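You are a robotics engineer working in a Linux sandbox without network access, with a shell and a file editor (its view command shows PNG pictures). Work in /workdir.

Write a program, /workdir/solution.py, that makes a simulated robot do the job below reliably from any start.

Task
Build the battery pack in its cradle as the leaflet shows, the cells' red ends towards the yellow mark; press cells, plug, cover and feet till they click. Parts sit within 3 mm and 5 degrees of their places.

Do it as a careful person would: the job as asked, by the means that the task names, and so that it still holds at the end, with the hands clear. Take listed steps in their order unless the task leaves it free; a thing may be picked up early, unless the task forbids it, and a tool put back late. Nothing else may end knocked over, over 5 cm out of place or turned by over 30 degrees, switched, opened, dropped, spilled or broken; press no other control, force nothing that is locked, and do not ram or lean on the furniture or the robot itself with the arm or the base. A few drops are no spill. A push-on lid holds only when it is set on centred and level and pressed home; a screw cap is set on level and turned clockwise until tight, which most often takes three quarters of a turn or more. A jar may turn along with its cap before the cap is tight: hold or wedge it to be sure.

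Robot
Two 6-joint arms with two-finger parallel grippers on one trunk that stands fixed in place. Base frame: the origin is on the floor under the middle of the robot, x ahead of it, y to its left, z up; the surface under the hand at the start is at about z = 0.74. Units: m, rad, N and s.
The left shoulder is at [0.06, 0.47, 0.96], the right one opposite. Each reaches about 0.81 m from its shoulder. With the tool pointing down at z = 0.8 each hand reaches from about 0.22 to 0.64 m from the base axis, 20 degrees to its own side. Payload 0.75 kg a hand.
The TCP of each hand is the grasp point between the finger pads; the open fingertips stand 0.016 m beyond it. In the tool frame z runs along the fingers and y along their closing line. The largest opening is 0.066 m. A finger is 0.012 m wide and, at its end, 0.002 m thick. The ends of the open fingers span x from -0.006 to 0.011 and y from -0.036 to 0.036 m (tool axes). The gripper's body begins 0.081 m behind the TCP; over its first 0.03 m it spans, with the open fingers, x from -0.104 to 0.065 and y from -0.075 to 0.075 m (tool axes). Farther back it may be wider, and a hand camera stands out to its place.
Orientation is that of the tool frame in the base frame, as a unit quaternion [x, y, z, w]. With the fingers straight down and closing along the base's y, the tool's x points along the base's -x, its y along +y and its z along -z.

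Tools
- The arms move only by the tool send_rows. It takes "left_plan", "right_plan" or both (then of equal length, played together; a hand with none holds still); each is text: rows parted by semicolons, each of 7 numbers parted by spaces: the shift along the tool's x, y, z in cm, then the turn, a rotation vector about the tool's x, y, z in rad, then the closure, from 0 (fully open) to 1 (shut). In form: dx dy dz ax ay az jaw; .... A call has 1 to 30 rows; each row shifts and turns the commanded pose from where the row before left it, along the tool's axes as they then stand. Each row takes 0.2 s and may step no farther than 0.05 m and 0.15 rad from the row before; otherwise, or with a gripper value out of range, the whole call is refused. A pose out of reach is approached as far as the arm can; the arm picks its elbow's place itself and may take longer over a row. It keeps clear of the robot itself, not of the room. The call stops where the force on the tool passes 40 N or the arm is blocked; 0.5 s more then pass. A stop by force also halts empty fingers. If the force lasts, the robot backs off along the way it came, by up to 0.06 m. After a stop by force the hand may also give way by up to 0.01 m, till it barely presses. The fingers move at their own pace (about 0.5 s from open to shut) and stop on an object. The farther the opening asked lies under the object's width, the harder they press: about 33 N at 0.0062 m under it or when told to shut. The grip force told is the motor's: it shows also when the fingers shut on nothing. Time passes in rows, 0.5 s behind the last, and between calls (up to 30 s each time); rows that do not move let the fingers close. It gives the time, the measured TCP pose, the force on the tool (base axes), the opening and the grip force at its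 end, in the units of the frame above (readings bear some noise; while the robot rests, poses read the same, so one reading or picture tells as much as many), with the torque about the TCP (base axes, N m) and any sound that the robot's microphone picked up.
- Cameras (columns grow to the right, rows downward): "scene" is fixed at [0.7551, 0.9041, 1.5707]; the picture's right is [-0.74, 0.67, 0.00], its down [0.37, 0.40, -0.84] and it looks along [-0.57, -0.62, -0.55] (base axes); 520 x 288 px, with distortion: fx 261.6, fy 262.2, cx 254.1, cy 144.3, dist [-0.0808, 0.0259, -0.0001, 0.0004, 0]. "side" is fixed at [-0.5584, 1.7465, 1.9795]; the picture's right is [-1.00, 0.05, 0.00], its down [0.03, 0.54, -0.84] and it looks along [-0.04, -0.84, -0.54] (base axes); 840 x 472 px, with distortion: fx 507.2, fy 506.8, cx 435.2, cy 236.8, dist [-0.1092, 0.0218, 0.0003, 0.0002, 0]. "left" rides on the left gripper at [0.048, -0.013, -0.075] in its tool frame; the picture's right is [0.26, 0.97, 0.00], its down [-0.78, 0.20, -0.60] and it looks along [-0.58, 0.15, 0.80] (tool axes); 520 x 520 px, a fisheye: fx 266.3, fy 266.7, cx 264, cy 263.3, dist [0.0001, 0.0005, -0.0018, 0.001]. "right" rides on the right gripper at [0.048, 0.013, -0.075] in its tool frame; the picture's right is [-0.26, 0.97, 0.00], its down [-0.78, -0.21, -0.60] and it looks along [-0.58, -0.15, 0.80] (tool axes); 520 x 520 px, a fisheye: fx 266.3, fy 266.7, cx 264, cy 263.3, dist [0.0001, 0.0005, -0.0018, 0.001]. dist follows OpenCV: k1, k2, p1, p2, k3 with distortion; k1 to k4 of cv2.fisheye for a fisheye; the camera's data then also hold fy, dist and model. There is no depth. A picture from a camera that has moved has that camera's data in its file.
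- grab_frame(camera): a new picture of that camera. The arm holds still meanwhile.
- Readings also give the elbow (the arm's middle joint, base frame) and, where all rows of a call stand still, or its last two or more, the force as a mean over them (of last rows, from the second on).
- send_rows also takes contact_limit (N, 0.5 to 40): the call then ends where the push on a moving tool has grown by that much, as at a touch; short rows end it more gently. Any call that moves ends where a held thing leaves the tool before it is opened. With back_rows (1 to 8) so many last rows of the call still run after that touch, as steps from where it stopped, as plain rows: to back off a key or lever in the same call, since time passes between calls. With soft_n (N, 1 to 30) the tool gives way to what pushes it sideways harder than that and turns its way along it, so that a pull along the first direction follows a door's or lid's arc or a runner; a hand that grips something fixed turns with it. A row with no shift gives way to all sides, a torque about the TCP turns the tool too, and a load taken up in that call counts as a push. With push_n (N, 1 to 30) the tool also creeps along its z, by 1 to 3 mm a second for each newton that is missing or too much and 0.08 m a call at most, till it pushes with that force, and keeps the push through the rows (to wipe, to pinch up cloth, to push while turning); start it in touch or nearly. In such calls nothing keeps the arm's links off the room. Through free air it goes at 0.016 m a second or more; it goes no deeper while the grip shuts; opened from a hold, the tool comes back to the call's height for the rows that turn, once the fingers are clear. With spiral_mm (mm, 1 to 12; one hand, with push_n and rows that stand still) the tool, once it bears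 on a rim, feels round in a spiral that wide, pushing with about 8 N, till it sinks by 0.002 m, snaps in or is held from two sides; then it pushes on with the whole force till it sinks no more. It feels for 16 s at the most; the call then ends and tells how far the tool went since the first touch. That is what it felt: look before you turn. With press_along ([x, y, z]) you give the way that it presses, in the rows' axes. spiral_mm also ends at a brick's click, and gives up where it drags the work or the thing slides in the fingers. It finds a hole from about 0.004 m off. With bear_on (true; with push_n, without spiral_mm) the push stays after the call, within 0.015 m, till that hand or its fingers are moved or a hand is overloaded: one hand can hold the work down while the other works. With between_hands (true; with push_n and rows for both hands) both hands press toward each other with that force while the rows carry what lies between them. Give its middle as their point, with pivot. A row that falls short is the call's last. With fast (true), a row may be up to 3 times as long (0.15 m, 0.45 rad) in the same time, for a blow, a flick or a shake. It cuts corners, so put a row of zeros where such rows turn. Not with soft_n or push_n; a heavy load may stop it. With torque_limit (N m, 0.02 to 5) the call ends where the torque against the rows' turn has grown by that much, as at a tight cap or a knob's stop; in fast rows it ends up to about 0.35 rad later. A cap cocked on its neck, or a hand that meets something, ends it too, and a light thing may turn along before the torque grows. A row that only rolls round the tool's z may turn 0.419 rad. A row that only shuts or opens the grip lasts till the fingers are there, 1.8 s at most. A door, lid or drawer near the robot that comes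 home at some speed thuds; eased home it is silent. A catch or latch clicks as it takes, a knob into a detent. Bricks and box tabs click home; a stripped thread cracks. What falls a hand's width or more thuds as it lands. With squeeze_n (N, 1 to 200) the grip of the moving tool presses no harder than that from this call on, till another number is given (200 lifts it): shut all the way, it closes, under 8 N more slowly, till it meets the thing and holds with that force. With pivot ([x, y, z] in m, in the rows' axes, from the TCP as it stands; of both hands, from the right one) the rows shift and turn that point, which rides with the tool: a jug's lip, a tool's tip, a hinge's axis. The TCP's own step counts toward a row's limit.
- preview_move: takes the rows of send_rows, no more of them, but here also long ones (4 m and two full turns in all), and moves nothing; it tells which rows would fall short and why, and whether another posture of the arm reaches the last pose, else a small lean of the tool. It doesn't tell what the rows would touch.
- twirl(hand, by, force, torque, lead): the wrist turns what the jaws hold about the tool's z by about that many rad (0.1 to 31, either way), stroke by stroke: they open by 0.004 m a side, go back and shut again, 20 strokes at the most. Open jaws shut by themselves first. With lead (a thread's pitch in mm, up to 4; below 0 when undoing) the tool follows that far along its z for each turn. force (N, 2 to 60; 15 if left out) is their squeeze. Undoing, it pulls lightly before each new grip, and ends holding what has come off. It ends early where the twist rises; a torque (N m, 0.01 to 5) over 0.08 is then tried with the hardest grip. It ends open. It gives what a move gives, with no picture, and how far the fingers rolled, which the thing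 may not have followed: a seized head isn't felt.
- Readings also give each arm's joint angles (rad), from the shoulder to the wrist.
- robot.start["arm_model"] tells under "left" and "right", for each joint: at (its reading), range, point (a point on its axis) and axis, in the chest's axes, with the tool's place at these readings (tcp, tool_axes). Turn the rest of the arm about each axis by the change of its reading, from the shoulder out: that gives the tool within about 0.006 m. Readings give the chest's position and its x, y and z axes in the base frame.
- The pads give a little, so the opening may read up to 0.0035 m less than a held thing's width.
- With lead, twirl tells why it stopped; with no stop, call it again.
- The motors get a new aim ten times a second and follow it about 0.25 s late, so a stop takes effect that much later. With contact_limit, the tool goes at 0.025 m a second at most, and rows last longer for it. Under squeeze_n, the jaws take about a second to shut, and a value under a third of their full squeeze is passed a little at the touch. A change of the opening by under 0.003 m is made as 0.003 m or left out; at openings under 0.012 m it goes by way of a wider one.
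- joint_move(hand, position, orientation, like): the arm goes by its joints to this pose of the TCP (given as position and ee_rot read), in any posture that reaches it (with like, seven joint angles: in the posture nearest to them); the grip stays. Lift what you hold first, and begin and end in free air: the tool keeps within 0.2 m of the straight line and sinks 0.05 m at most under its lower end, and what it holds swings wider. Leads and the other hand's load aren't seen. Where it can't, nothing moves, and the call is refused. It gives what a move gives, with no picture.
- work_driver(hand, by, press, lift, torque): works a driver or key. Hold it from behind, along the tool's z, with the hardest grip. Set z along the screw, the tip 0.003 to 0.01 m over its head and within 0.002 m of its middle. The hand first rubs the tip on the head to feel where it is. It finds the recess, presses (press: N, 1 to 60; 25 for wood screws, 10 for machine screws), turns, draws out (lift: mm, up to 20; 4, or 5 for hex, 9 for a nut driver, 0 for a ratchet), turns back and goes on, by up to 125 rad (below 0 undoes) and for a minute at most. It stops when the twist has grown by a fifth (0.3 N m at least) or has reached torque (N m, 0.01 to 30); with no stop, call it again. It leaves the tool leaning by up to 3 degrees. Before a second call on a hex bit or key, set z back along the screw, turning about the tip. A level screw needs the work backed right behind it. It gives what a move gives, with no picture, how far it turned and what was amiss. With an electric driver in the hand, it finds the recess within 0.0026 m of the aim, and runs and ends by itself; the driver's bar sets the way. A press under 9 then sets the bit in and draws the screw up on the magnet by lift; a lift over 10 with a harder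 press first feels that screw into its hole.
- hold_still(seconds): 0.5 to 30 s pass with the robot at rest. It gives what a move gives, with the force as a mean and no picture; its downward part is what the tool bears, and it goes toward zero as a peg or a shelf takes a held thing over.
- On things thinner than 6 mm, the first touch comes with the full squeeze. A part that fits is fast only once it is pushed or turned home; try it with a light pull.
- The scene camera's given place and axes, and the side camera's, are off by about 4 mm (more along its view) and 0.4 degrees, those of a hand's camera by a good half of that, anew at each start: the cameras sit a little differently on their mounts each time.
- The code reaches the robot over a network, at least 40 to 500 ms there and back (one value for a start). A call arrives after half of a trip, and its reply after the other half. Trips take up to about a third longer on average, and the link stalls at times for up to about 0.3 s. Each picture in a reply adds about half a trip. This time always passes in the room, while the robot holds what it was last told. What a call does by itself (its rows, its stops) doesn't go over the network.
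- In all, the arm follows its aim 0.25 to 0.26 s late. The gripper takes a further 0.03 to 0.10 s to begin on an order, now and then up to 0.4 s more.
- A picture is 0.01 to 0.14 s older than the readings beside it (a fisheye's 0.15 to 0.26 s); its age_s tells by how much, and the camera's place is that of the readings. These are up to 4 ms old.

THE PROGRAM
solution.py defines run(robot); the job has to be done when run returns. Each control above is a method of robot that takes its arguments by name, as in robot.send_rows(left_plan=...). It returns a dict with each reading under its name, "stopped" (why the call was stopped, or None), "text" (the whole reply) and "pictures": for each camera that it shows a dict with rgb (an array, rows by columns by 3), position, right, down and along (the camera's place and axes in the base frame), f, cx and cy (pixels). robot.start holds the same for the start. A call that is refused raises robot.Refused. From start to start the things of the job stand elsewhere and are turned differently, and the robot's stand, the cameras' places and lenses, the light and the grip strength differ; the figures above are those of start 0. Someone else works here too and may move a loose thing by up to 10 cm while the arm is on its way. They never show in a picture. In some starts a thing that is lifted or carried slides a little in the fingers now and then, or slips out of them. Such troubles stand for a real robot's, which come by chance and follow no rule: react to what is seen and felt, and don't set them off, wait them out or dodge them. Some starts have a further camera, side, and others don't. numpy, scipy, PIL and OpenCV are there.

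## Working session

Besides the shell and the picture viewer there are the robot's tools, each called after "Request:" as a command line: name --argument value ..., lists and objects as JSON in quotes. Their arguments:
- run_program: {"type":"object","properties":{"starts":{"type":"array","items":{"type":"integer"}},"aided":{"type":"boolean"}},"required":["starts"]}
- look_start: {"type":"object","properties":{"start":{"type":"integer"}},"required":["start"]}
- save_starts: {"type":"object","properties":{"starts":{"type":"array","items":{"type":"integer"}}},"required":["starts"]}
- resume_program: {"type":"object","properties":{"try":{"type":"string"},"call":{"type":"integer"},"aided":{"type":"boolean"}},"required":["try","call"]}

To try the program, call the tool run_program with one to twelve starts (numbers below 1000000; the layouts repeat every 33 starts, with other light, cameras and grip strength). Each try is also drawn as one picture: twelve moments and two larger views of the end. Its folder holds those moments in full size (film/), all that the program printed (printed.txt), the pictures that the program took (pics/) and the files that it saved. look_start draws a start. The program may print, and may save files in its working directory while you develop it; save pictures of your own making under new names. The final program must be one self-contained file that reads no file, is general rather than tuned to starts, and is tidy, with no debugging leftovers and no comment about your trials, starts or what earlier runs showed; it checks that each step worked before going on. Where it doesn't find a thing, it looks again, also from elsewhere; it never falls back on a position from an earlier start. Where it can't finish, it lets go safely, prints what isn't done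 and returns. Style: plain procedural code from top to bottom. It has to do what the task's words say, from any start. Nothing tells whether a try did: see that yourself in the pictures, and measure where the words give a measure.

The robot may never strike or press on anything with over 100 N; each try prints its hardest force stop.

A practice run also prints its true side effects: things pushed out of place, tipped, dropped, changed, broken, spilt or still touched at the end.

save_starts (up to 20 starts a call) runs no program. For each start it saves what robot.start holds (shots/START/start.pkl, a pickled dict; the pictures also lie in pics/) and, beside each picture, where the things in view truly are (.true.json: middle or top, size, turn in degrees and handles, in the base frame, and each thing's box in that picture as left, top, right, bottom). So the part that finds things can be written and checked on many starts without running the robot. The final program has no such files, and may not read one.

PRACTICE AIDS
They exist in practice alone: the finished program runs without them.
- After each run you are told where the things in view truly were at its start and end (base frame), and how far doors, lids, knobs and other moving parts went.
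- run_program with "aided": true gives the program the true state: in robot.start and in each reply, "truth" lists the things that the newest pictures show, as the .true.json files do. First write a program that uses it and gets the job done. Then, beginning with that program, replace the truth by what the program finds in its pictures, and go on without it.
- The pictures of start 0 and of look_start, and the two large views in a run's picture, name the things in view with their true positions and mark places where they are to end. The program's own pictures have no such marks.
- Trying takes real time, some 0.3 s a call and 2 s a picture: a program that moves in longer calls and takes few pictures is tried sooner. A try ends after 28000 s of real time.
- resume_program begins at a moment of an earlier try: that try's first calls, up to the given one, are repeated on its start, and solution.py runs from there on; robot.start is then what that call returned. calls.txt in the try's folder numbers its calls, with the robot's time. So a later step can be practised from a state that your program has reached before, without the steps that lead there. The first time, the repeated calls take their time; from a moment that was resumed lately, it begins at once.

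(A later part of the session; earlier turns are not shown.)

```bash
cd /workdir && cat src/g_act.py
```

```text
# ---------------------------------------------------------------- moving about

def underside(kind):
    """Points along the lower and upper rims of a thing."""
    low, high = np.reshape(SOLIDS[kind][0], (3, 2)).T * MM
    return np.array([(x, y, z) for x in np.linspace(low[0], high[0], int((high[0] - low[0]) / 0.012) + 2)
                     for y in np.linspace(low[1], high[1], 3) for z in (low[2], high[2])])


def travel(hand, goal, held=None):
    """Goes to the pose, no higher than is needed to pass over everything; tells whether it got there."""
    points = np.vstack([finger_points(max(opening(hand), S['jaw'][hand])), BODY])
    if held:
        points = np.vstack([points, apply(held['grip'], underside(held['kind']))])
    path = np.array([tool(hand)] + route(hand, tool(hand), goal, 0.015))
    heights = widened(np.maximum(height_map(held), np.clip(2 * S['strangers'], 0.012, 0.135)), 25)
    z = path[:, 2, 3] + np.clip(sinking(heights, path, points) + 0.018, 0, None)
    z = np.maximum.reduce([z, np.r_[z[1:], 0], np.r_[0, z[:-1]]])
    z = np.minimum(np.maximum.accumulate(z), np.maximum.accumulate(z[::-1])[::-1])
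    high = [pulled_in(hand, shift(z=height - M[2, 3]) @ M) for M, height in zip(path, z)]
    first = high[:1] * 2 if z[0] - path[0, 2, 3] > 0.004 else []
    last = high[-1:] * 2 if z[-1] - goal[2, 3] > 0.004 else []
    return move(hand, *first, *high[1:-1][::1 if held else 2], *last, goal)


def carry(hand, goal, thing):
    """Travels with the thing, going higher if the arm is stopped; tells whether the fingers still hold it."""
    if not travel(hand, goal, thing) and holds(hand, thing):
        rise(hand, 0.04)
        travel(hand, goal, thing)
    return holds(hand, thing)


def settle(hand, goal, across, height, pace=0.012, free=True):
    """Moves straight to the pose and tries again while the tool misses it by more than across or height."""
    for _ in range(5):
        if not move(hand, goal, pace=pace, free=free):
            return False
        miss = (tool(hand) - goal)[:3, 3]
        if np.hypot(miss[0], miss[1]) < across and abs(miss[2]) < height:
            break
    return True


def rise(hand, height):
    return move(hand, pulled_in(hand, shift(z=height) @ tool(hand)), pace=0.012, free=False)


def go_to_rest(hand):
    S['jaw'][hand] = WIDEST
    if np.linalg.norm(tool(hand)[:3, 3] - rest_pose(hand)[:3, 3]) > 0.03 and not travel(hand, rest_pose(hand)):
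        rise(hand, 0.08)
        travel(hand, rest_pose(hand))


def look_around():
    """Finds all loose things anew."""
    for hand in HANDS:
        go_to_rest(hand)
    survey(overview())
    move_both({hand: [rest_pose(hand)] for hand in HANDS})


# ---------------------------------------------------------------- measuring from close by

def close_views(point, count):
    """Pictures of the point from near by and from different sides."""
    options = {hand: [view_pose(hand, point, distance, yaw * DEG, tilt)
                      for distance in (0.16, 0.22) for yaw in range(0, 360, 30) for tilt in (0, 16)] for hand in HANDS}
    options = {hand: [M for M in poses if in_reach(hand, M)] for hand, poses in options.items()}
    pictures, maps = [], terrain()
    for _ in range(count):
        cost, hand, M = cheapest(options, maps, WIDEST)
        if cost > 8:
            break
        go_to_rest(OTHER[hand])
        S['jaw'][hand] = WIDEST
        travel(hand, M)
        pictures.append(look(hand))
        options = {hand: [other for other in options[hand]
                          if np.linalg.norm(((other - M) @ mount(hand))[:2, 3]) > 0.05]}
    return pictures


def inspect(thing):
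    """Finds a small thing anew from near by; tells whether it is there."""
    kind, point = thing['kind'], thing['pose'][:3, 3]
    pictures = close_views(point, 2)
    if pictures:
        S['things'] = [one for one in S['things'] if one is not thing]
        count = len(S['things'])
        find(pictures, kind, point[:2], (0.06, 0.06))
        return len(S['things']) > count
    return True


def search_closely(kind):
    """Looks from near by for things that the overview has not shown: where one was let go, and at the cradle."""
    points = list(apply(S['cradle'], [(0.06, 0, 0.01), (-0.06, 0, 0.01)]))
    for point in [S['let go at'][kind]] + points if kind in S['let go at'] else points:
        pictures = close_views(point, 2) if missing(kind) else []
        if pictures:
            find(pictures, kind, point[:2], (0.15, 0.15))


def track(picture, thing):
    """Measures a resting thing anew; tells whether it is about where it was thought to be."""
    kind, boxes, start = thing['kind'], others(thing), thing['pose']
    height, lean = 0.0012, 0.03 if kind == 'cell' else 0.01
    if kind == 'foot' and start[2, 3] < TABLE + 0.003:  # its outline tells little about its height
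        height, start = 0.0003, shift(z=TABLE - start[2, 3]) @ start
    result = refit([picture], kind, start, 0.002, height, lean, boxes)
    if result['share'] < 0.7:
        start = scan(picture, SHAPES[kind], start, 0.009, 10 * DEG, boxes)
        result = clearly_better(result, refit([picture], kind, start, 0.003, height, lean, boxes))
    if result['share'] < 0.6 and kind in MAY_LIE_HIGH:
        result = clearly_better(result, refit_askew([picture], kind, thing['pose'], boxes))
    if result['share'] < (0.4 if kind == 'foot' else 0.5) or result['count'] < 14:
        return False
    thing['pose'] = result['pose']
    return True


def squeezed(grip):
    """The pose in the tool frame that a thing takes when the fingers shut on it."""
    axis = np.abs(grip[1, :3]).argmax()
    side = grip[:3, axis] * np.sign(grip[1, axis])
    turn = rot(np.cross(side, [0, 1, 0]))
    at_tips = apply(inv(grip), TIP.mean(0)) * (np.arange(3) != axis)
    return pose(turn @ grip[:3, :3], TIP.mean(0) - turn @ grip[:3, :3] @ at_tips)


def measure_grip(picture, thing):
    """Measures how the thing lies between the fingers; tells whether it is seen there."""
    kind, frame = thing['kind'], true_pose(picture['hand'], picture['tool'])
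    closing = np.abs(thing['grip'][1, :3]) > 0.7
    usual = HELD_SHAPES.get(kind, [SHAPES[kind]])
    thing['pose'] = frame @ thing['grip']
    follow_shell()
    boxes, results = others() if kind == 'shell' else (), []
    for shapes, slide, turn, radii in ((usual + SHADED_SHAPES.get(kind, []), 0.0008, 1 * DEG, (5, 3, 2, 2)),
                                       (usual, 0.005, 8 * DEG, (16, 12, 9, 7, 5, 3, 2, 2))):
        spread = np.r_[np.where(closing, 0.0005, slide), np.where(closing, turn, 1 * DEG)]
        if kind == 'cell':
            spread[3] = 1e-5
        if kind == 'foot':  # its outline tells little about how deep it sits between the fingers, or how it leans
            spread[np.abs(thing['grip'][2, :3]).argmax()], spread[3:] = 0.0002, 0.5 * DEG
        fits = [fit([picture], shape, thing['pose'], spread, boxes, radii) for shape in shapes]
        results.append(max(fits, key=lambda result: result['count']))
    result = clearly_better(*results)
    if result['share'] < 0.45 or result['count'] < 10:
        return False
    thing['grip'] = inv(frame) @ result['pose']
    return True


def measure_station(picture, kind, held=None):
    """Where this picture has the frame of that kind's seats, or None if the shell is gone.

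    It keeps track of the shell's play in the cradle."""
    cradle, = known('cradle')
    frame = true_pose(picture['hand'], picture['tool'])
    boxes = [bulk(dict(held, pose=frame @ held['grip']), 1.5 * MM)] if held else []
    boxes += others(held, cradle)
    pack = [bulk(thing, MM) for thing in known('shell', True) + known('cover', True)]
    good = lambda result: result['share'] > 0.45 and result['count'] > 25
    spread = np.array([0.0008] * 3 + [0.004] * 3)
    plate = fit([picture], cradle_shape, cradle['pose'], spread, boxes + pack, (5, 3, 2, 2))
    change = plate['pose'] @ inv(cradle['pose']) if good(plate) else np.eye(4)
    if kind == 'shell':
        return change @ cradle['pose']
    start = change @ seat_frame(kind)
    result = fit([picture], shell_shape, start, [0.0009, 0.0006, 0.0002, 0.001, 0.001, 0.004], boxes, (6, 4, 3, 2, 2))
    S['doubt'] |= result['share'] < 0.6 and result['in view'] > 30
    if not good(result):
        return None if result['share'] < 0.2 and result['in view'] > 30 and not known('cover', True) else start
    sure = good(plate) * (1 - np.diag(np.linalg.inv(plate['info'] + np.diag(spread ** -2))) / spread ** 2)
    x, y, _, _, _, turn = untwist(inv(start) @ result['pose']) * sure
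    known('shell')[0]['pose'] = seat_frame(kind) @ lying(x, y, 0, turn)
    follow_shell()
    return result['pose']


def relative_to_seat(kind, place, X):
    """The pose X in the frame of a seat at that place, for a symmetric thing the nearer way round."""
    return max((inv(one) @ X for one in variants(kind, place, (0,), True)), key=lambda offset: offset[0, 0])


def offset_from_seat(picture, thing, seat):
    """The thing's pose relative to its seat, or None if it is not seen near there."""
    kind = thing['kind']
    station = measure_station(picture, kind)
    if station is None:
        return None
    start = station @ (seat if kind == 'board' else inv(seat_frame(kind)) @ thing['pose'])
    height, lean = (0.0007, 0.02) if kind in ('foot', 'board') else (0.003, 0.05)
    boxes = others(thing, *known('cradle'))
    result = refit([picture], kind, upright(start) if kind == 'cell' else start, 0.003, height, lean, boxes)
    if kind == 'board' and result['share'] < 0.75:
        result = clearly_better(result, refit_askew([picture], kind, start, boxes))
    if result['share'] < 0.4 or result['count'] < 12:
        return None
    return relative_to_seat(kind, station @ seat, result['pose'])


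# ---------------------------------------------------------------- taking and putting

def holds(hand, thing):
    width = thickness(thing['kind'], inv(thing['grip']))
    return not S['slipped'] and width - 0.005 < opening(hand) < width + 0.004


def widest_release(hand, thing):
    """The opening to let go with: as wide as there is room for, since a finger that grazes the pack may tip it."""
    widths, heights = thickness(thing['kind'], inv(thing['grip'])) + np.arange(4, 27, 2) * MM, height_map(thing)
    sunk = shift(z=-0.002) @ tool(hand)  # the hand may sink once the thing no longer bears it
    depths = np.maximum.accumulate([max(sinking(heights, sunk[None], finger_points(width))[0], 0) for width in widths])
    return widths[max((depths < depths[0] + 0.3 * MM).sum() - 3, 0)]


def let_go(hand, thing):
    if thing['kind'] in ('foot', 'plug') and holds(hand, thing):  # the arm would spring back and pull it out
        push(hand, np.array([0, 0, -1.0]), 1)
    elif thing['kind'] != 'board':
        relax(hand)
    thing['pose'] = tool(hand) @ thing['grip']
    S['let go at'][thing['kind']] = np.r_[thing['pose'][:2, 3], CRADLE_TOP]
    set_jaw(hand, widest_release(hand, thing))
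    least = thickness(thing['kind'], inv(thing['grip'])) + 0.003
    if least + 0.002 < opening(hand) < S['jaw'][hand] - 0.0015:  # the fingers have met something and would wedge
        set_jaw(hand, max(opening(hand) - 0.004, least))
    rise(hand, 0.02)
    S['jaw'][hand] = WIDEST
    rise(hand, 0.025)


def take(plan):
    """Picks the thing up as planned; tells whether the hand holds it."""
    hand, thing, G = plan['hand'], plan['thing'], plan['grasp']
    kind, planned = thing['kind'], thing['pose']
    in_thing = inv(planned) @ plan['from'] @ G
    go_to_rest(OTHER[hand])
    S['jaw'][hand] = WIDEST
    there = travel(hand, shift(z=0.06) @ planned @ in_thing)
    for height in (0.03, 0.018):
        if not there or not track(look(hand), thing):
            return start_over(hand, planned @ in_thing)
        miss = untwist(inv(planned) @ thing['pose'])
        if np.linalg.norm(miss[:3]) > 0.01 or np.linalg.norm(miss[3:]) > 12 * DEG:
            return False
        goal = thing['pose'] @ in_thing
        if height < 0.02:
            S['jaw'][hand] = min(thickness(kind, G) + LEEWAY, WIDEST)
        there = settle(hand, shift(z=height) @ goal, 0.0013 if height < 0.02 else 0.01, 0.01)
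    if not there or not settle(hand, goal, 0.003, 0.0013, 0.006, False):
        return start_over(hand, goal)
    if kind == 'cell' and abs(goal[2, 1]) > 0.34:  # the lower finger has to stay on the bench while it closes
        push(hand, np.array([0, 0, -2.0]), 2, 0.002)
        set_jaw(hand, 0.023)
        push(hand, np.array([0, 0, -2.0]), 2, 0.002)
    set_jaw(hand, 0)
    at_pick, S['slipped'] = tool(hand), False
    thing['grip'] = squeezed(inv(at_pick) @ goal @ inv(G))
    if holds(hand, thing) and rise(hand, 0.03):
        if measure_grip(look(hand), thing) or kind == 'foot':  # a foot may not stand out against the bench
            return True
        move(hand, at_pick, pace=0.007, free=False)
    let_go(hand, thing)
    return start_over(hand, goal)


def start_over(hand, grasp_pose):
    """Notes that a grasp has failed and looks at everything again."""
    S['failed'].append((hand, grasp_pose))
    rise(hand, 0.03)
    look_around()
    return False


def set_down(plan):
    """Puts the held thing on a free spot of the bench."""
    hand, thing = plan['hand'], plan['thing']
    goal = lambda height: shift(z=height) @ plan['to'] @ inv(thing['grip'])
    if carry(hand, goal(0.025), thing):
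        measure_grip(look(hand), thing)
        move(hand, goal(0.008))
        move(hand, goal(0), pace=0.004, free=False)
        push(hand, np.array([0, 0, -2.0]), 2, 0.001)
    let_go(hand, thing)
    thing['pose'] = plan['rest']
    follow_shell()
    if S['slipped'] or not track(look(hand), thing) and thing['kind'] != 'plug':
        look_around()


# How high over its seat a thing is still free, where it begins to bear, under which height it is
# surely past the seat's rim, and under which it is as good as home.
MOUTH = {'shell': 0.011, 'cell': 0.016, 'board': 0.015, 'plug': 0.009, 'cover': 0.012, 'foot': 0.008}
BEARS = {'shell': 0.0, 'cell': 0.004, 'board': 0.002, 'plug': 0.002, 'cover': 0.003, 'foot': 0.002}
ENTERED = {'shell': 0.0022, 'cell': 0.008, 'board': 0.0055, 'plug': 0.0045, 'cover': 0.0034, 'foot': 0.0028}
HOME = {'shell': 0.0018, 'cell': 0.003, 'board': 0.0055, 'plug': 0.003, 'cover': 0.0025, 'foot': 0.0012}
TOP = {'cell': 9, 'plug': 10, 'cover': 16, 'foot': 12}  # mm over its origin; only these kinds click


def press(hand, forces, clicks):
    """Bears down with each force in turn, till more than so many clicks have been heard."""
    for force in forces:
        if S['clicks'] > clicks or push(hand, np.array([0, 0, -force]), 3, 0.0015)['stopped']:
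            break


def press_with_fingertips(thing, place):
    """Presses on the top of a thing that lies loose in its seat; tells whether it is home."""
    kind, clicks, heights = thing['kind'], S['clicks'], []
    for along in {'cover': (0, -45, 45), 'cell': (0, -12, 12)}.get(kind, (0, 0)):
        poses = grasps((0, 180) if kind == 'cell' else (0, 90, 180, 270), PITCHES, (along,), TOP[kind] + 5, 0.7 * MM)
        cost, hand, goal = cheapest(dict.fromkeys(HANDS, place @ poses), terrain(thing), 0)
        if cost > 10:
            continue
        go_to_rest(OTHER[hand])
        S['jaw'][hand] = 0
        if travel(hand, shift(z=0.02) @ goal) and settle(hand, shift(z=0.004) @ goal, 0.001, 0.003):
            move(hand, shift(z=-0.002) @ goal, pace=0.003, free=False)
            press(hand, (4, 10, 16) if kind == 'cell' else (4, 10, 16, 21), clicks)
            heights.append(tool(hand)[2, 3] - goal[2, 3] + 0.005)
            relax(hand)
        rise(hand, 0.03)
        if S['clicks'] > clicks:
            return True
    return max(np.abs(heights), default=1) < 0.002


def lower_into_seat(hand, thing, seat):
    """Brings the held thing down into the seat and presses it; tells whether it has gone in."""
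    kind, clicks = thing['kind'], S['clicks']
    inward = -0.7 * MM * unit(wrist_of(hand, tool(hand))[:2])  # the arm drifts outward as it comes down
    goal = lambda height: shift(*inward, height) @ place @ inv(thing['grip'])
    offset = lambda: (tool(hand) @ thing['grip'] - place)[:3, 3]
    within = lambda height, across: S['clicks'] > clicks or offset()[2] < height and np.hypot(*offset()[:2]) < across
    for height, across in ((MOUTH[kind] + 0.003, 0.003), (MOUTH[kind], 0.0008)):
        picture = look(hand)
        measure_grip(picture, thing)
        station = measure_station(picture, kind, thing)
        if station is None:
            return False
        place = station @ seat
        settle(hand, goal(height), across, 0.003)
        if not holds(hand, thing):
            return False
    move(hand, goal(BEARS[kind]), pace=0.003, free=False)
    for last in (False, True):
        press(hand, (3, 8), clicks)
        if kind in TOP and offset()[2] < ENTERED[kind]:
            press(hand, (14, 20), clicks)
        if last or within(HOME[kind], 0.0021 if kind == 'shell' else 0.003) or not holds(hand, thing):
            break
        feel_round(hand)
    entered = within((HOME if kind == 'foot' else ENTERED)[kind], 0.006 if kind == 'cell' else 0.003)
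    if entered and kind == 'board':  # it drops the last bit in its guides, as the fingers cannot open between the cells
        relax(hand)
        settle(hand, goal(0.0058), 0.003, 0.0016, free=False)
        entered = offset()[2] < 0.0085
    if not entered:
        relax(hand)
        rise(hand, max(MOUTH[kind] + 0.004 - offset()[2], 0))
    return entered


def lies_in_seat(kind, offset, across):
    """Whether a thing at that offset from its seat needs no more than a press."""
    low = offset[2, 3] < {'cover': 0.0045, 'cell': 0.0065}.get(kind, 0.01)
    if kind in ('shell', 'board'):
        low = raised(kind, offset) < 0.004
    level = kind != 'cell' or abs(offset[2, 0]) < 3.5 * DEG
    return low and level and np.abs(offset[:2, 3]).max() < across and abs(yaw_of(offset)) < 5 * DEG


def press_home(picture, thing, seat):
    """Presses the thing home if the picture shows it lying in the seat; tells whether it is seen at all."""
    kind = thing['kind']
    offset = offset_from_seat(picture, thing, seat)
    thing['checked'] = True
    if offset is None:
        return False
    thing['pose'] = seat_frame(kind) @ seat @ offset
    if lies_in_seat(kind, offset, 0.004 if kind in ('cell', 'cover') else 0.0027):
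        if kind not in TOP or press_with_fingertips(thing, seat_frame(kind) @ seat):
            mark_placed(thing, seat)
    return True


def put_in(plan, seat):
    """Brings the held thing into its seat, presses it home and checks the result."""
    hand, thing = plan['hand'], plan['thing']
    kind, clicks, entered = thing['kind'], S['clicks'], False
    as_held = inv(seat_frame(kind)) @ plan['to']
    carry(hand, shift(z=MOUTH[kind] + 0.018) @ plan['to'] @ inv(thing['grip']), thing)
    for _ in range(8 if kind == 'board' else 4):
        entered = entered or holds(hand, thing) and lower_into_seat(hand, thing, as_held)
        S['doubt'] |= not entered  # drawing it out again may have lifted the shell
    if not entered and holds(hand, thing):
        set_down(dict(plan, to=plan['from'], rest=plan['from']))
    else:
        let_go(hand, thing)
    if entered and kind == 'shell':  # it is checked from several sides
        mark_placed(thing, seat)
        S['doubt'] = True
    elif entered and S['clicks'] > clicks and kind in TOP:
        mark_placed(thing, seat)
        measure_station(look(hand), kind)
    elif entered and not press_home(look(hand), thing, seat):
        S['doubt'] = True
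    if S['doubt']:
        look_around()


def fill_from_near(kind, seat):
    """Presses home a thing that has fallen into the seat; tells whether the seat is filled."""
    for thing in known(kind, False):
        offset = relative_to_seat(kind, seat_frame(kind) @ seat, thing['pose'])
        if not thing.get('checked') and lies_in_seat(kind, offset, 0.006):
            for picture in close_views(thing['pose'][:3, 3], 1):
                press_home(picture, thing, seat)
            return thing['placed']
    return False
```

```bash
cd /workdir && cat src/z_run.py src/f_plan.py
```

```text
# ---------------------------------------------------------------- the job

def begin(robot):
    S.clear()
    S.update(robot=robot, reading=dict(robot.start), things=[], sightings={}, marks={}, goal={}, failed=[])
    S.update(clicks=0, slipped=False, doubt=False)
    for key in ('offsets', 'mount'):
        S[key] = {hand: np.zeros(6) for hand in HANDS}
    S['let go at'] = {}
    S['aim'] = {hand: read_pose(hand) for hand in HANDS}
    S['band'] = {hand: BAND.copy() for hand in HANDS}
    S['jaw'] = {hand: WIDEST for hand in HANDS}
    for hand in HANDS:
        anchor(hand)


def get_ready():
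    """Calibrates the arms and finds the things; tells whether the cradle was found."""
    pictures = overview()
    if not find_cradle(pictures):
        return False
    S['things'] = [{'kind': 'cradle', 'pose': S['cradle'], 'placed': True}]
    survey(pictures)
    return True


def clear_cradle():
    """Parks the cells that lie on the cradle, and those that the pack would put out of reach."""
    far = lambda cell: min(np.linalg.norm((cell['pose'][:3, 3] - shoulder(hand))[:2]) for hand in HANDS) > 0.69
    for _ in range(10):
        loose = known('cell', False)
        cells = [cell for cell in loose if in_the_way(cell)] or [cell for cell in loose if far(cell)]
        if not cells:
            return True
        plan = plan_seating(cells, [seat_frame('shell') @ SHELL_SEAT @ FAR_ROW[1]], park=True)
        if np.isfinite(plan['cost']) and take(plan):
            set_down(plan)
    return False


def bring(kind, seats):
    """Makes one move that brings a thing of that kind towards one of the seats; tells whether it found one."""
    if not known(kind, False) or kind == 'plug' and not inspect(known(kind)[0]):
        return False
    loose = known(kind, False)
    first = [thing for thing in loose if in_the_way(thing)] or loose
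    plan = plan_seating(first, [seat_frame(kind) @ seat for seat in seats])
    if np.isfinite(plan['cost']) and take(plan):
        if plan['spot']:
            set_down(plan)
        else:
            put_in(plan, seats[plan['seat']])
    return np.isfinite(plan['cost'])


def install(kind, seats):
    """Fills all the seats with things of that kind; tells whether that has worked."""
    searches = 0
    for _ in range(2 * len(seats) + 11):
        if kind != 'shell' and not install('shell', [SHELL_SEAT]):
            return False
        free = [seat for seat in seats if not any(thing['seat'] is seat for thing in known(kind, True))]
        if not free:
            return True
        if missing(kind) and (searches < 3 or not known(kind, False)):
            searches += 1
            search_closely(kind)
        if not any(fill_from_near(kind, seat) for seat in free) and not bring(kind, free):
            look_around()
    return False


STEPS = (('the shell', 'shell', [SHELL_SEAT]),
         ('the far row of cells', 'cell', FAR_ROW),
         ('the near row of cells', 'cell', NEAR_ROW),
         ('the board', 'board', [BOARD_SEAT]),
         ('the plug', 'plug', [PLUG_SEAT]),
         ('the cover', 'cover', [COVER_SEAT]),
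         ('the feet', 'foot', FOOT_SEATS))


def build_pack():
    """Takes the leaflet's steps in their order; gives what is left undone."""
    clear_cradle()
    for step, (_, kind, seats) in enumerate(STEPS):
        if not install(kind, seats):
            return [name for name, _, _ in STEPS[step:]]
    look_around()
    return [] if install('shell', [SHELL_SEAT]) else ['the pack does not lie flat in its cradle']


def run(robot):
    begin(robot)
    if not get_ready():
        print('Nothing is done: the cradle was not found.')
        return
    undone = build_pack()
    for hand in HANDS:
        go_to_rest(hand)
    if undone:
        print('Not done:', ', '.join(undone) + '.')


# ---------------------------------------------------------------- planning grasps

TIP = MM * np.array([[8.7, 0, 16.8], [0, 0, 15.4]])  # the corners of a fingertip
# Points on the hand's body, on the camera's stalk, on the bracket opposite to it and on the wrist.
BODY = MM * np.array([(x, y, z) for x in (-40, -20, 0, 20, 40) for y in np.linspace(-75, 75, 9) for z in (-78, -111)]
                     + [(x, y, z) for x in (50, 66) for y in (-26, -9, 9, 26) for z in (-64, -90)]
                     + [(x, y, z) for x, z in ((-60, -88), (-82, -81), (-104, -84), (-122, -115), (-100, -150))
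                        for y in (-30, -10, 10, 30)]
                     + [(x, y, z) for x in (-40, 0, 40) for y in (-40, 0, 40) for z in (-160, -200, -235)])


def finger_points(width):
    """Points on the fingers at that opening, in the tool frame."""
    fingers = []
    for back in (0, 2, 4, 7, 10, 14, 19, 25, 32, 40, 50, 60):
        near, far, out = 8.7 + 0.1 * back, -0.29 * back, 2 + 0.78 * back
        rim = np.array([(far, 0), (far, 2 + 0.1 * back), (near - 8, out), (near, out), (near, 0), (far, 0)])
        fingers += [(*(a + (b - a) * t), 16.3 - back) for a, b in zip(rim, rim[1:]) for t in (0, 0.33, 0.67)]
    fingers = MM * np.array(fingers) + [0, width / 2, 0]
    return np.vstack([fingers, fingers * [1, -1, 1]])


def grasp(turn, pitch, along, lowest, softness=1.0):
    """The tool in a thing's frame: turned about z and leaning between its fingers by these degrees,
    its tips so many mm along the thing and their lowest corner at that height. With a small softness (m),
    it is that corner which lies there, rather than the tips' middle."""
    R = rz(turn * DEG) @ ry(pitch * DEG) @ DOWN
    tip = TIP @ R.T
    middle = np.average(tip, 0, np.exp(-tip[:, 2] / softness))
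    return pose(R, np.array([along, 0, lowest]) * MM - [*middle[:2], tip[:, 2].min()])


def grasps(turns, pitches, alongs, lowest, softness=1.0):
    return np.array([grasp(turn, pitch, along, lowest, softness)
                     for turn in turns for pitch in pitches for along in alongs])


PITCHES = range(-42, 37, 6)
GRASPS = {
    'shell': grasps((0, 180), PITCHES, range(-75, 76, 15), 1.5),
    'cover': grasps((0, 180), PITCHES, range(-75, 76, 15), 4),
    'cell': grasps((0, 180), PITCHES, (-10, -5, 0, 5, 10), -3.2),
    'board': grasps((0, 180), PITCHES, (-30, -15, 0, 15, 30), 13),
    'plug': np.array([pose(ry(a * DEG) @ rz(turn * DEG) @ DOWN) @ shift(-0.004, 0, -0.012)
                      for a in range(-180, 180, 6) for turn in (0, 180)]
                     + [pose(ry(a * DEG) @ rz(np.pi / 2)) @ G
                        for a in (0, 90, 180, 270) for G in grasps((0, 180), PITCHES, (0,), -3)]),
    'foot': grasps((0, 180, 90, 270), PITCHES, (0,), 7),
}
SIZE = {'shell': (238, 58, 18), 'cover': (220, 58, 16), 'cell': (65, 18, 18), 'board': (124, 2, 18),
        'plug': (16, 40, 20), 'foot': (24, 14, 12)}
LEEWAY = 0.011  # by how much the fingers open beyond a thing to take it


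def thickness(kind, G):
    """How thick the thing is between the fingers, for a grasp G."""
    return SIZE[kind][np.abs(G[:3, 1]).argmax()] * MM


def widened(heights, size):
    return cv2.dilate(heights, cv2.getStructuringElement(cv2.MORPH_ELLIPSE, (size, size)))


def terrain(*but):
    """The height map, widened a little and a lot."""
    heights = height_map(*but)
    return [widened(heights, size) for size in (3, 9, 25)]


def sinking(heights, poses, points):
    """For each pose, how deep the lowest of its points lies under the map."""
    moved = (points @ poses[:, :3, :3].transpose(0, 2, 1) + poses[:, None, :3, 3] - MAP[0, 0]).astype(np.float32)
    u, v = (np.clip(moved[..., i] / MM + 0.5, 0, heights.shape[1 - i] - 1).astype(int) for i in (0, 1))
    return (heights[v, u] - moved[..., 2]).max(1)


def reach_cost(hand, poses):
    """Infinite for poses out of reach; grows with the tool's lean, a flat view and towards the arm's limits."""
    wrist, room = wrist_of(hand, poses), slack(hand, poses)
    distance = np.linalg.norm(wrist, axis=1)
    heading = np.arctan2(wrist[:, 1], wrist[:, 0])
    dip = np.arctan2(-wrist[:, 2], np.hypot(wrist[:, 0], wrist[:, 1]))
    dip += np.arccos(np.clip(distance / (UPPER_ARM + FOREARM), 0, 1))
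    forearm = np.stack([np.cos(heading) * np.cos(dip), np.sin(heading) * np.cos(dip), -np.sin(dip)], 1)
    local = np.einsum('nij,ni->nj', poses[:, :3, :3], forearm)
    roll = np.abs(np.arctan2(local[:, 1], -local[:, 0]))
    lean = np.arccos(np.clip(-poses[:, 2, 2], -1, 1))
    cost = 0.6 * (lean / (30 * DEG)) ** 2 + np.clip((0.016 - room) / 0.009, 0, None) ** 2
    cost += np.clip((roll - 2.5) / 0.3, 0, None) ** 2
    cost += np.clip((np.arccos(-poses[:, 2, :3] @ MOUNT[hand][:3, 2]) - 45 * DEG) / (16 * DEG), 0, None) ** 2
    good = (room > 0.003) & (distance > 0.24) & (local[:, 2] < 0.88) & (roll < 2.8) & (lean < 50 * DEG)
    doubtful = good & (poses[:, 0, 3] < TRUNK[0] + 0.24)
    body = BODY @ poses[doubtful][:, :3:2, :3].transpose(0, 2, 1) + poses[doubtful][:, None, :3:2, 3]
    good[doubtful] = ~(body < TRUNK).all(2).any(1)
    return np.where(good, cost, np.inf)


def touch_cost(maps, poses, width):
    """Grows with how near the gripper, at that opening, comes to anything."""
    fingers = finger_points(min(width, WIDEST))
    deep = lambda heights, points, margin, most: np.clip((sinking(heights, poses, points) + margin) / MM, 0, most)
    return (0.8 * deep(maps[0], fingers, 0, 15) + 0.15 * deep(maps[1], fingers, 0, 15)
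            + 0.4 * deep(maps[1], BODY, 0.004, 30) + 0.08 * deep(maps[2], BODY, 0.015, 30))


def variants(kind, X, rolls, either_way):
    """The poses that stand for the same place."""
    if kind == 'cell':
        return [X @ pose(rx(roll * DEG)) for roll in rolls]
    return [X, X @ pose(rz(np.pi))] if either_way and kind in ('cover', 'board', 'foot') else [X]


def stand_costs(hand, kind, places, maps, leeway):
    """For each grasp, the least cost of holding the thing at one of the places, and which place that is."""
    G = GRASPS[kind]
    poses = (np.array(places)[:, None] @ G).reshape(-1, 4, 4)
    cost = reach_cost(hand, poses)
    widths = np.tile([thickness(kind, g) for g in G], len(places)) if maps else []
    for width in np.unique(widths):
        chosen = np.isfinite(cost) & (widths == width)
        if chosen.any():
            cost[chosen] += touch_cost(maps, poses[chosen], width + leeway)
    cost = cost.reshape(len(places), -1)
    return cost.min(0), cost.argmin(0)


PICK_ROLLS = (0, -12, 12, -24, 24, -32, 32, -38, 38, -44, 44)
SEAT_ROLLS = (0, -7, 7, -14, 14, -21, 21)


def pick_costs(kind, X, maps):
    """For each hand: the cost of each grasp on a thing at X, and the thing's pose that goes with it."""
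    tips = (GRASPS[kind] @ [*TIP.mean(0), 1])[:, 0]
    off_centre = (tips / {'cell': 0.022, 'shell': 0.036 / np.sqrt(1 + len(known('cell', True)))}.get(kind, 0.045)) ** 2
    picks, places = {}, np.array(variants(kind, X, PICK_ROLLS, False))
    if kind == 'cell':  # the bench stops the lower finger early; the upper one rolls the cell towards it
        places = np.array([shift(*X[:3, 1] * -0.006 * np.sin(roll * DEG)) @ V for roll, V in zip(PICK_ROLLS, places)])
    for hand in HANDS:
        cost, which = stand_costs(hand, kind, places, maps, LEEWAY)
        picks[hand] = cost + off_centre, places[which]
    for hand, failed in S['failed']:
        alike = np.abs(picks[hand][1] @ GRASPS[kind] - failed) @ [0.02, 0.02, 0.02, 1] < 0.015
        picks[hand][0][alike.all(1)] += 3
    return picks


def put_costs(kind, places, maps, weight=1.0):
    costs = {hand: stand_costs(hand, kind, places, maps, 0.003) for hand in HANDS}
    return {hand: (weight * cost, np.array(places)[which]) for hand, (cost, which) in costs.items()}


def best_move(kind, picks, puts):
    """The cheapest way to take a thing from one place to the other with one grasp."""
    hand = min(HANDS, key=lambda hand: (picks[hand][0] + puts[hand][0]).min())
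    total = picks[hand][0] + puts[hand][0]
    i = total.argmin()
    return {'cost': total[i], 'hand': hand, 'grasp': GRASPS[kind][i], 'from': picks[hand][1][i], 'to': puts[hand][1][i]}


def resting(kind, X, x, y, yaw):
    """The pose of a thing that lies like X, at that spot on the bench."""
    R = rz(yaw - yaw_of(X @ pose(rz(np.pi / 2)))) @ X[:3, :3] if kind == 'plug' else rz(yaw)
    low = 0.009 if kind == 'cell' else -(corners(SOLIDS[kind][0]) @ R.T)[:, 2].min()
    return pose(R, (x, y, TABLE + low))


def free_places(kind, heights):
    """Some hundred places on the bare bench with room for the thing and the fingers: (x, y, yaw, room) each."""
    room = cv2.distanceTransform(np.uint8(S['bare'] & (heights < MM)), cv2.DIST_L2, 3) * MM
    length, width = np.array(SIZE[kind][1::-1] if kind == 'plug' else SIZE[kind][:2]) * MM
    spots = MAP[::15, ::15].reshape(-1, 3)
    spots = spots[(np.hypot(spots[:, 0] - 0.06, np.abs(spots[:, 1]) - 0.47) < 0.66) & (room[::15, ::15].ravel() > 0.03)]
    places = []
    for yaw in np.arange(0, 360, 15) * DEG:
        spine = np.linspace(-1, 1, 9)[:, None] * (length - width) / 2 * rz(yaw + np.pi / 2 * (kind == 'plug'))[:2, 0]
        least = sample(room, (spots[:, None, :2] + spine - MAP[0, 0, :2]) / MM).min(1) - width / 2
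        places += [(x, y, yaw, margin) for (x, y, _), margin in zip(spots, least)
                   if margin > (0.012 if width > 0.05 else 0.022)]
    return np.random.default_rng(len(S['failed'])).permutation(places)[:700]


def plug_turns(kind, X):
    """The turns about its length that bring a plug one quarter nearer to standing."""
    angle = np.arctan2(X[2, 0], X[2, 2])
    if kind != 'plug' or abs(angle) < 45 * DEG:
        return []
    return [np.sign(angle) * np.pi / 2] if abs(angle) < 135 * DEG else [np.pi / 2, -np.pi / 2]


def onward_cost(kind, rest, seat_puts, maps):
    """What it costs to bring a thing on from the bench."""
    picks = pick_costs(kind, rest, maps)
    costs = [picks[hand][0][(rest @ pose(ry(turn)) @ GRASPS[kind])[:, 2, 2] < -np.cos(56 * DEG)].min()
             for turn in plug_turns(kind, rest) for hand in HANDS]
    return min(costs) + 10 if costs else best_move(kind, picks, seat_puts)['cost']


def plan_detour(thing, picks, seat_puts, maps, turn):
    """The cheapest move to a spot on the bench, from where the thing goes on; a plug is turned on the way."""
    kind, X = thing['kind'], thing['pose'] @ pose(ry(turn))

    def judge(rest, room, maps):
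        places = variants(kind, rest, (0, -12, 12, -24, 24), False)
        if turn:  # set down on its edge, a plug falls the last bit by itself
            places = [resting(kind, rest @ pose(ry(-0.2 * turn)), *rest[:2, 3], yaw_of(rest @ pose(rz(np.pi / 2))))]
        first = best_move(kind, picks, put_costs(kind, places, maps))
        then = min(onward_cost(kind, rest, seat_puts, maps), 40) if np.isfinite(first['cost']) else 0
        way = np.linalg.norm(rest[:2, 3] - X[:2, 3]) + 0.5 * np.linalg.norm(rest[:2, 3] - S['cradle'][:2, 3])
        return dict(first, cost=first['cost'] + then + 2 * way + 0.03 / room, rest=rest, room=room, spot=True)

    rough = [judge(resting(kind, X, x, y, yaw), room, None) for x, y, yaw, room in free_places(kind, maps[0])]
    fine = [judge(plan['rest'], plan['room'], maps) for plan in sorted(rough, key=lambda plan: plan['cost'])[:25]]
    return min(fine, key=lambda plan: plan['cost'], default={'cost': np.inf})


def plan_seating(things, seats, park=False):
    """The best next move that brings one of the things towards one of the seats, or off the cradle."""
    kind = things[0]['kind']
    maps = terrain(*filter(in_the_way, things))
    weight = 2.5 if kind == 'shell' else 1.5
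    puts = [put_costs(kind, variants(kind, seat, SEAT_ROLLS, True), maps, weight) for seat in seats]
    plans, starts = [], []
    for thing in things:
        picks = pick_costs(kind, thing['pose'], terrain(thing))
        starts.append((min(picks[hand][0].min() for hand in HANDS), thing, picks))
        if not park:
            plans += [dict(best_move(kind, picks, put), thing=thing, seat=i, spot=False) for i, put in enumerate(puts)]
    ease = [min(put[hand][0].min() for hand in HANDS) for put in puts]
    best = min(plans, key=lambda plan: plan['cost'] - ease[plan['seat']],
               default={'cost': np.inf, 'seat': 0, 'spot': False})
    if best['cost'] - ease[best['seat']] > 5:
        _, thing, picks = min(starts, key=lambda start: start[0])
        for turn in plug_turns(kind, thing['pose']) + [0.0]:
            if turn or best['cost'] > 12 or not best['spot']:
                detour = plan_detour(thing, picks, puts[best['seat']], terrain(thing), turn)
                if detour['cost'] + 2 < best['cost']:
                    best = dict(detour, thing=thing, seat=best['seat'])
    return best


def cheapest(options, maps, width):
    """Of the poses for each hand, the hand and pose that cost least, with that cost."""
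    best = (np.inf, None, None)
    for hand, poses in options.items():
        if len(poses):
            cost = reach_cost(hand, np.array(poses)) + touch_cost(maps, np.array(poses), width)
            best = min(best, (cost.min(), hand, poses[cost.argmin()]), key=lambda option: option[0])
    return best


# ---------------------------------------------------------------- the seats, in the shell's frame

FAR_ROW = [shift(x, 0.0145, 0.0127) for x in (-0.07, 0, 0.07)]
NEAR_ROW = [shift(x, -0.0145, 0.0127) for x in (-0.07, 0, 0.07)]
BOARD_SEAT = shift(z=0.003)
PLUG_SEAT = shift(0.1195, 0, 0.0135)
COVER_SEAT = shift(z=0.008)
FOOT_SEATS = [COVER_SEAT @ shift(x, 0, 0.0162) for x in (-0.078, 0.078)]
SHELL_SEAT = shift(-0.009)  # in the cradle's frame


def in_the_way(thing):
    """Whether a loose thing lies where the shell has to go."""
    spine = np.linspace(-1, 1, 9)[:, None] * [SOLIDS[thing['kind']][0][1] * MM, 0, 0]
    line = apply(inv(S['cradle']) @ thing['pose'], spine)
    return (np.abs(line[:, :2]) < (0.135, 0.05)).all(1).any()
```

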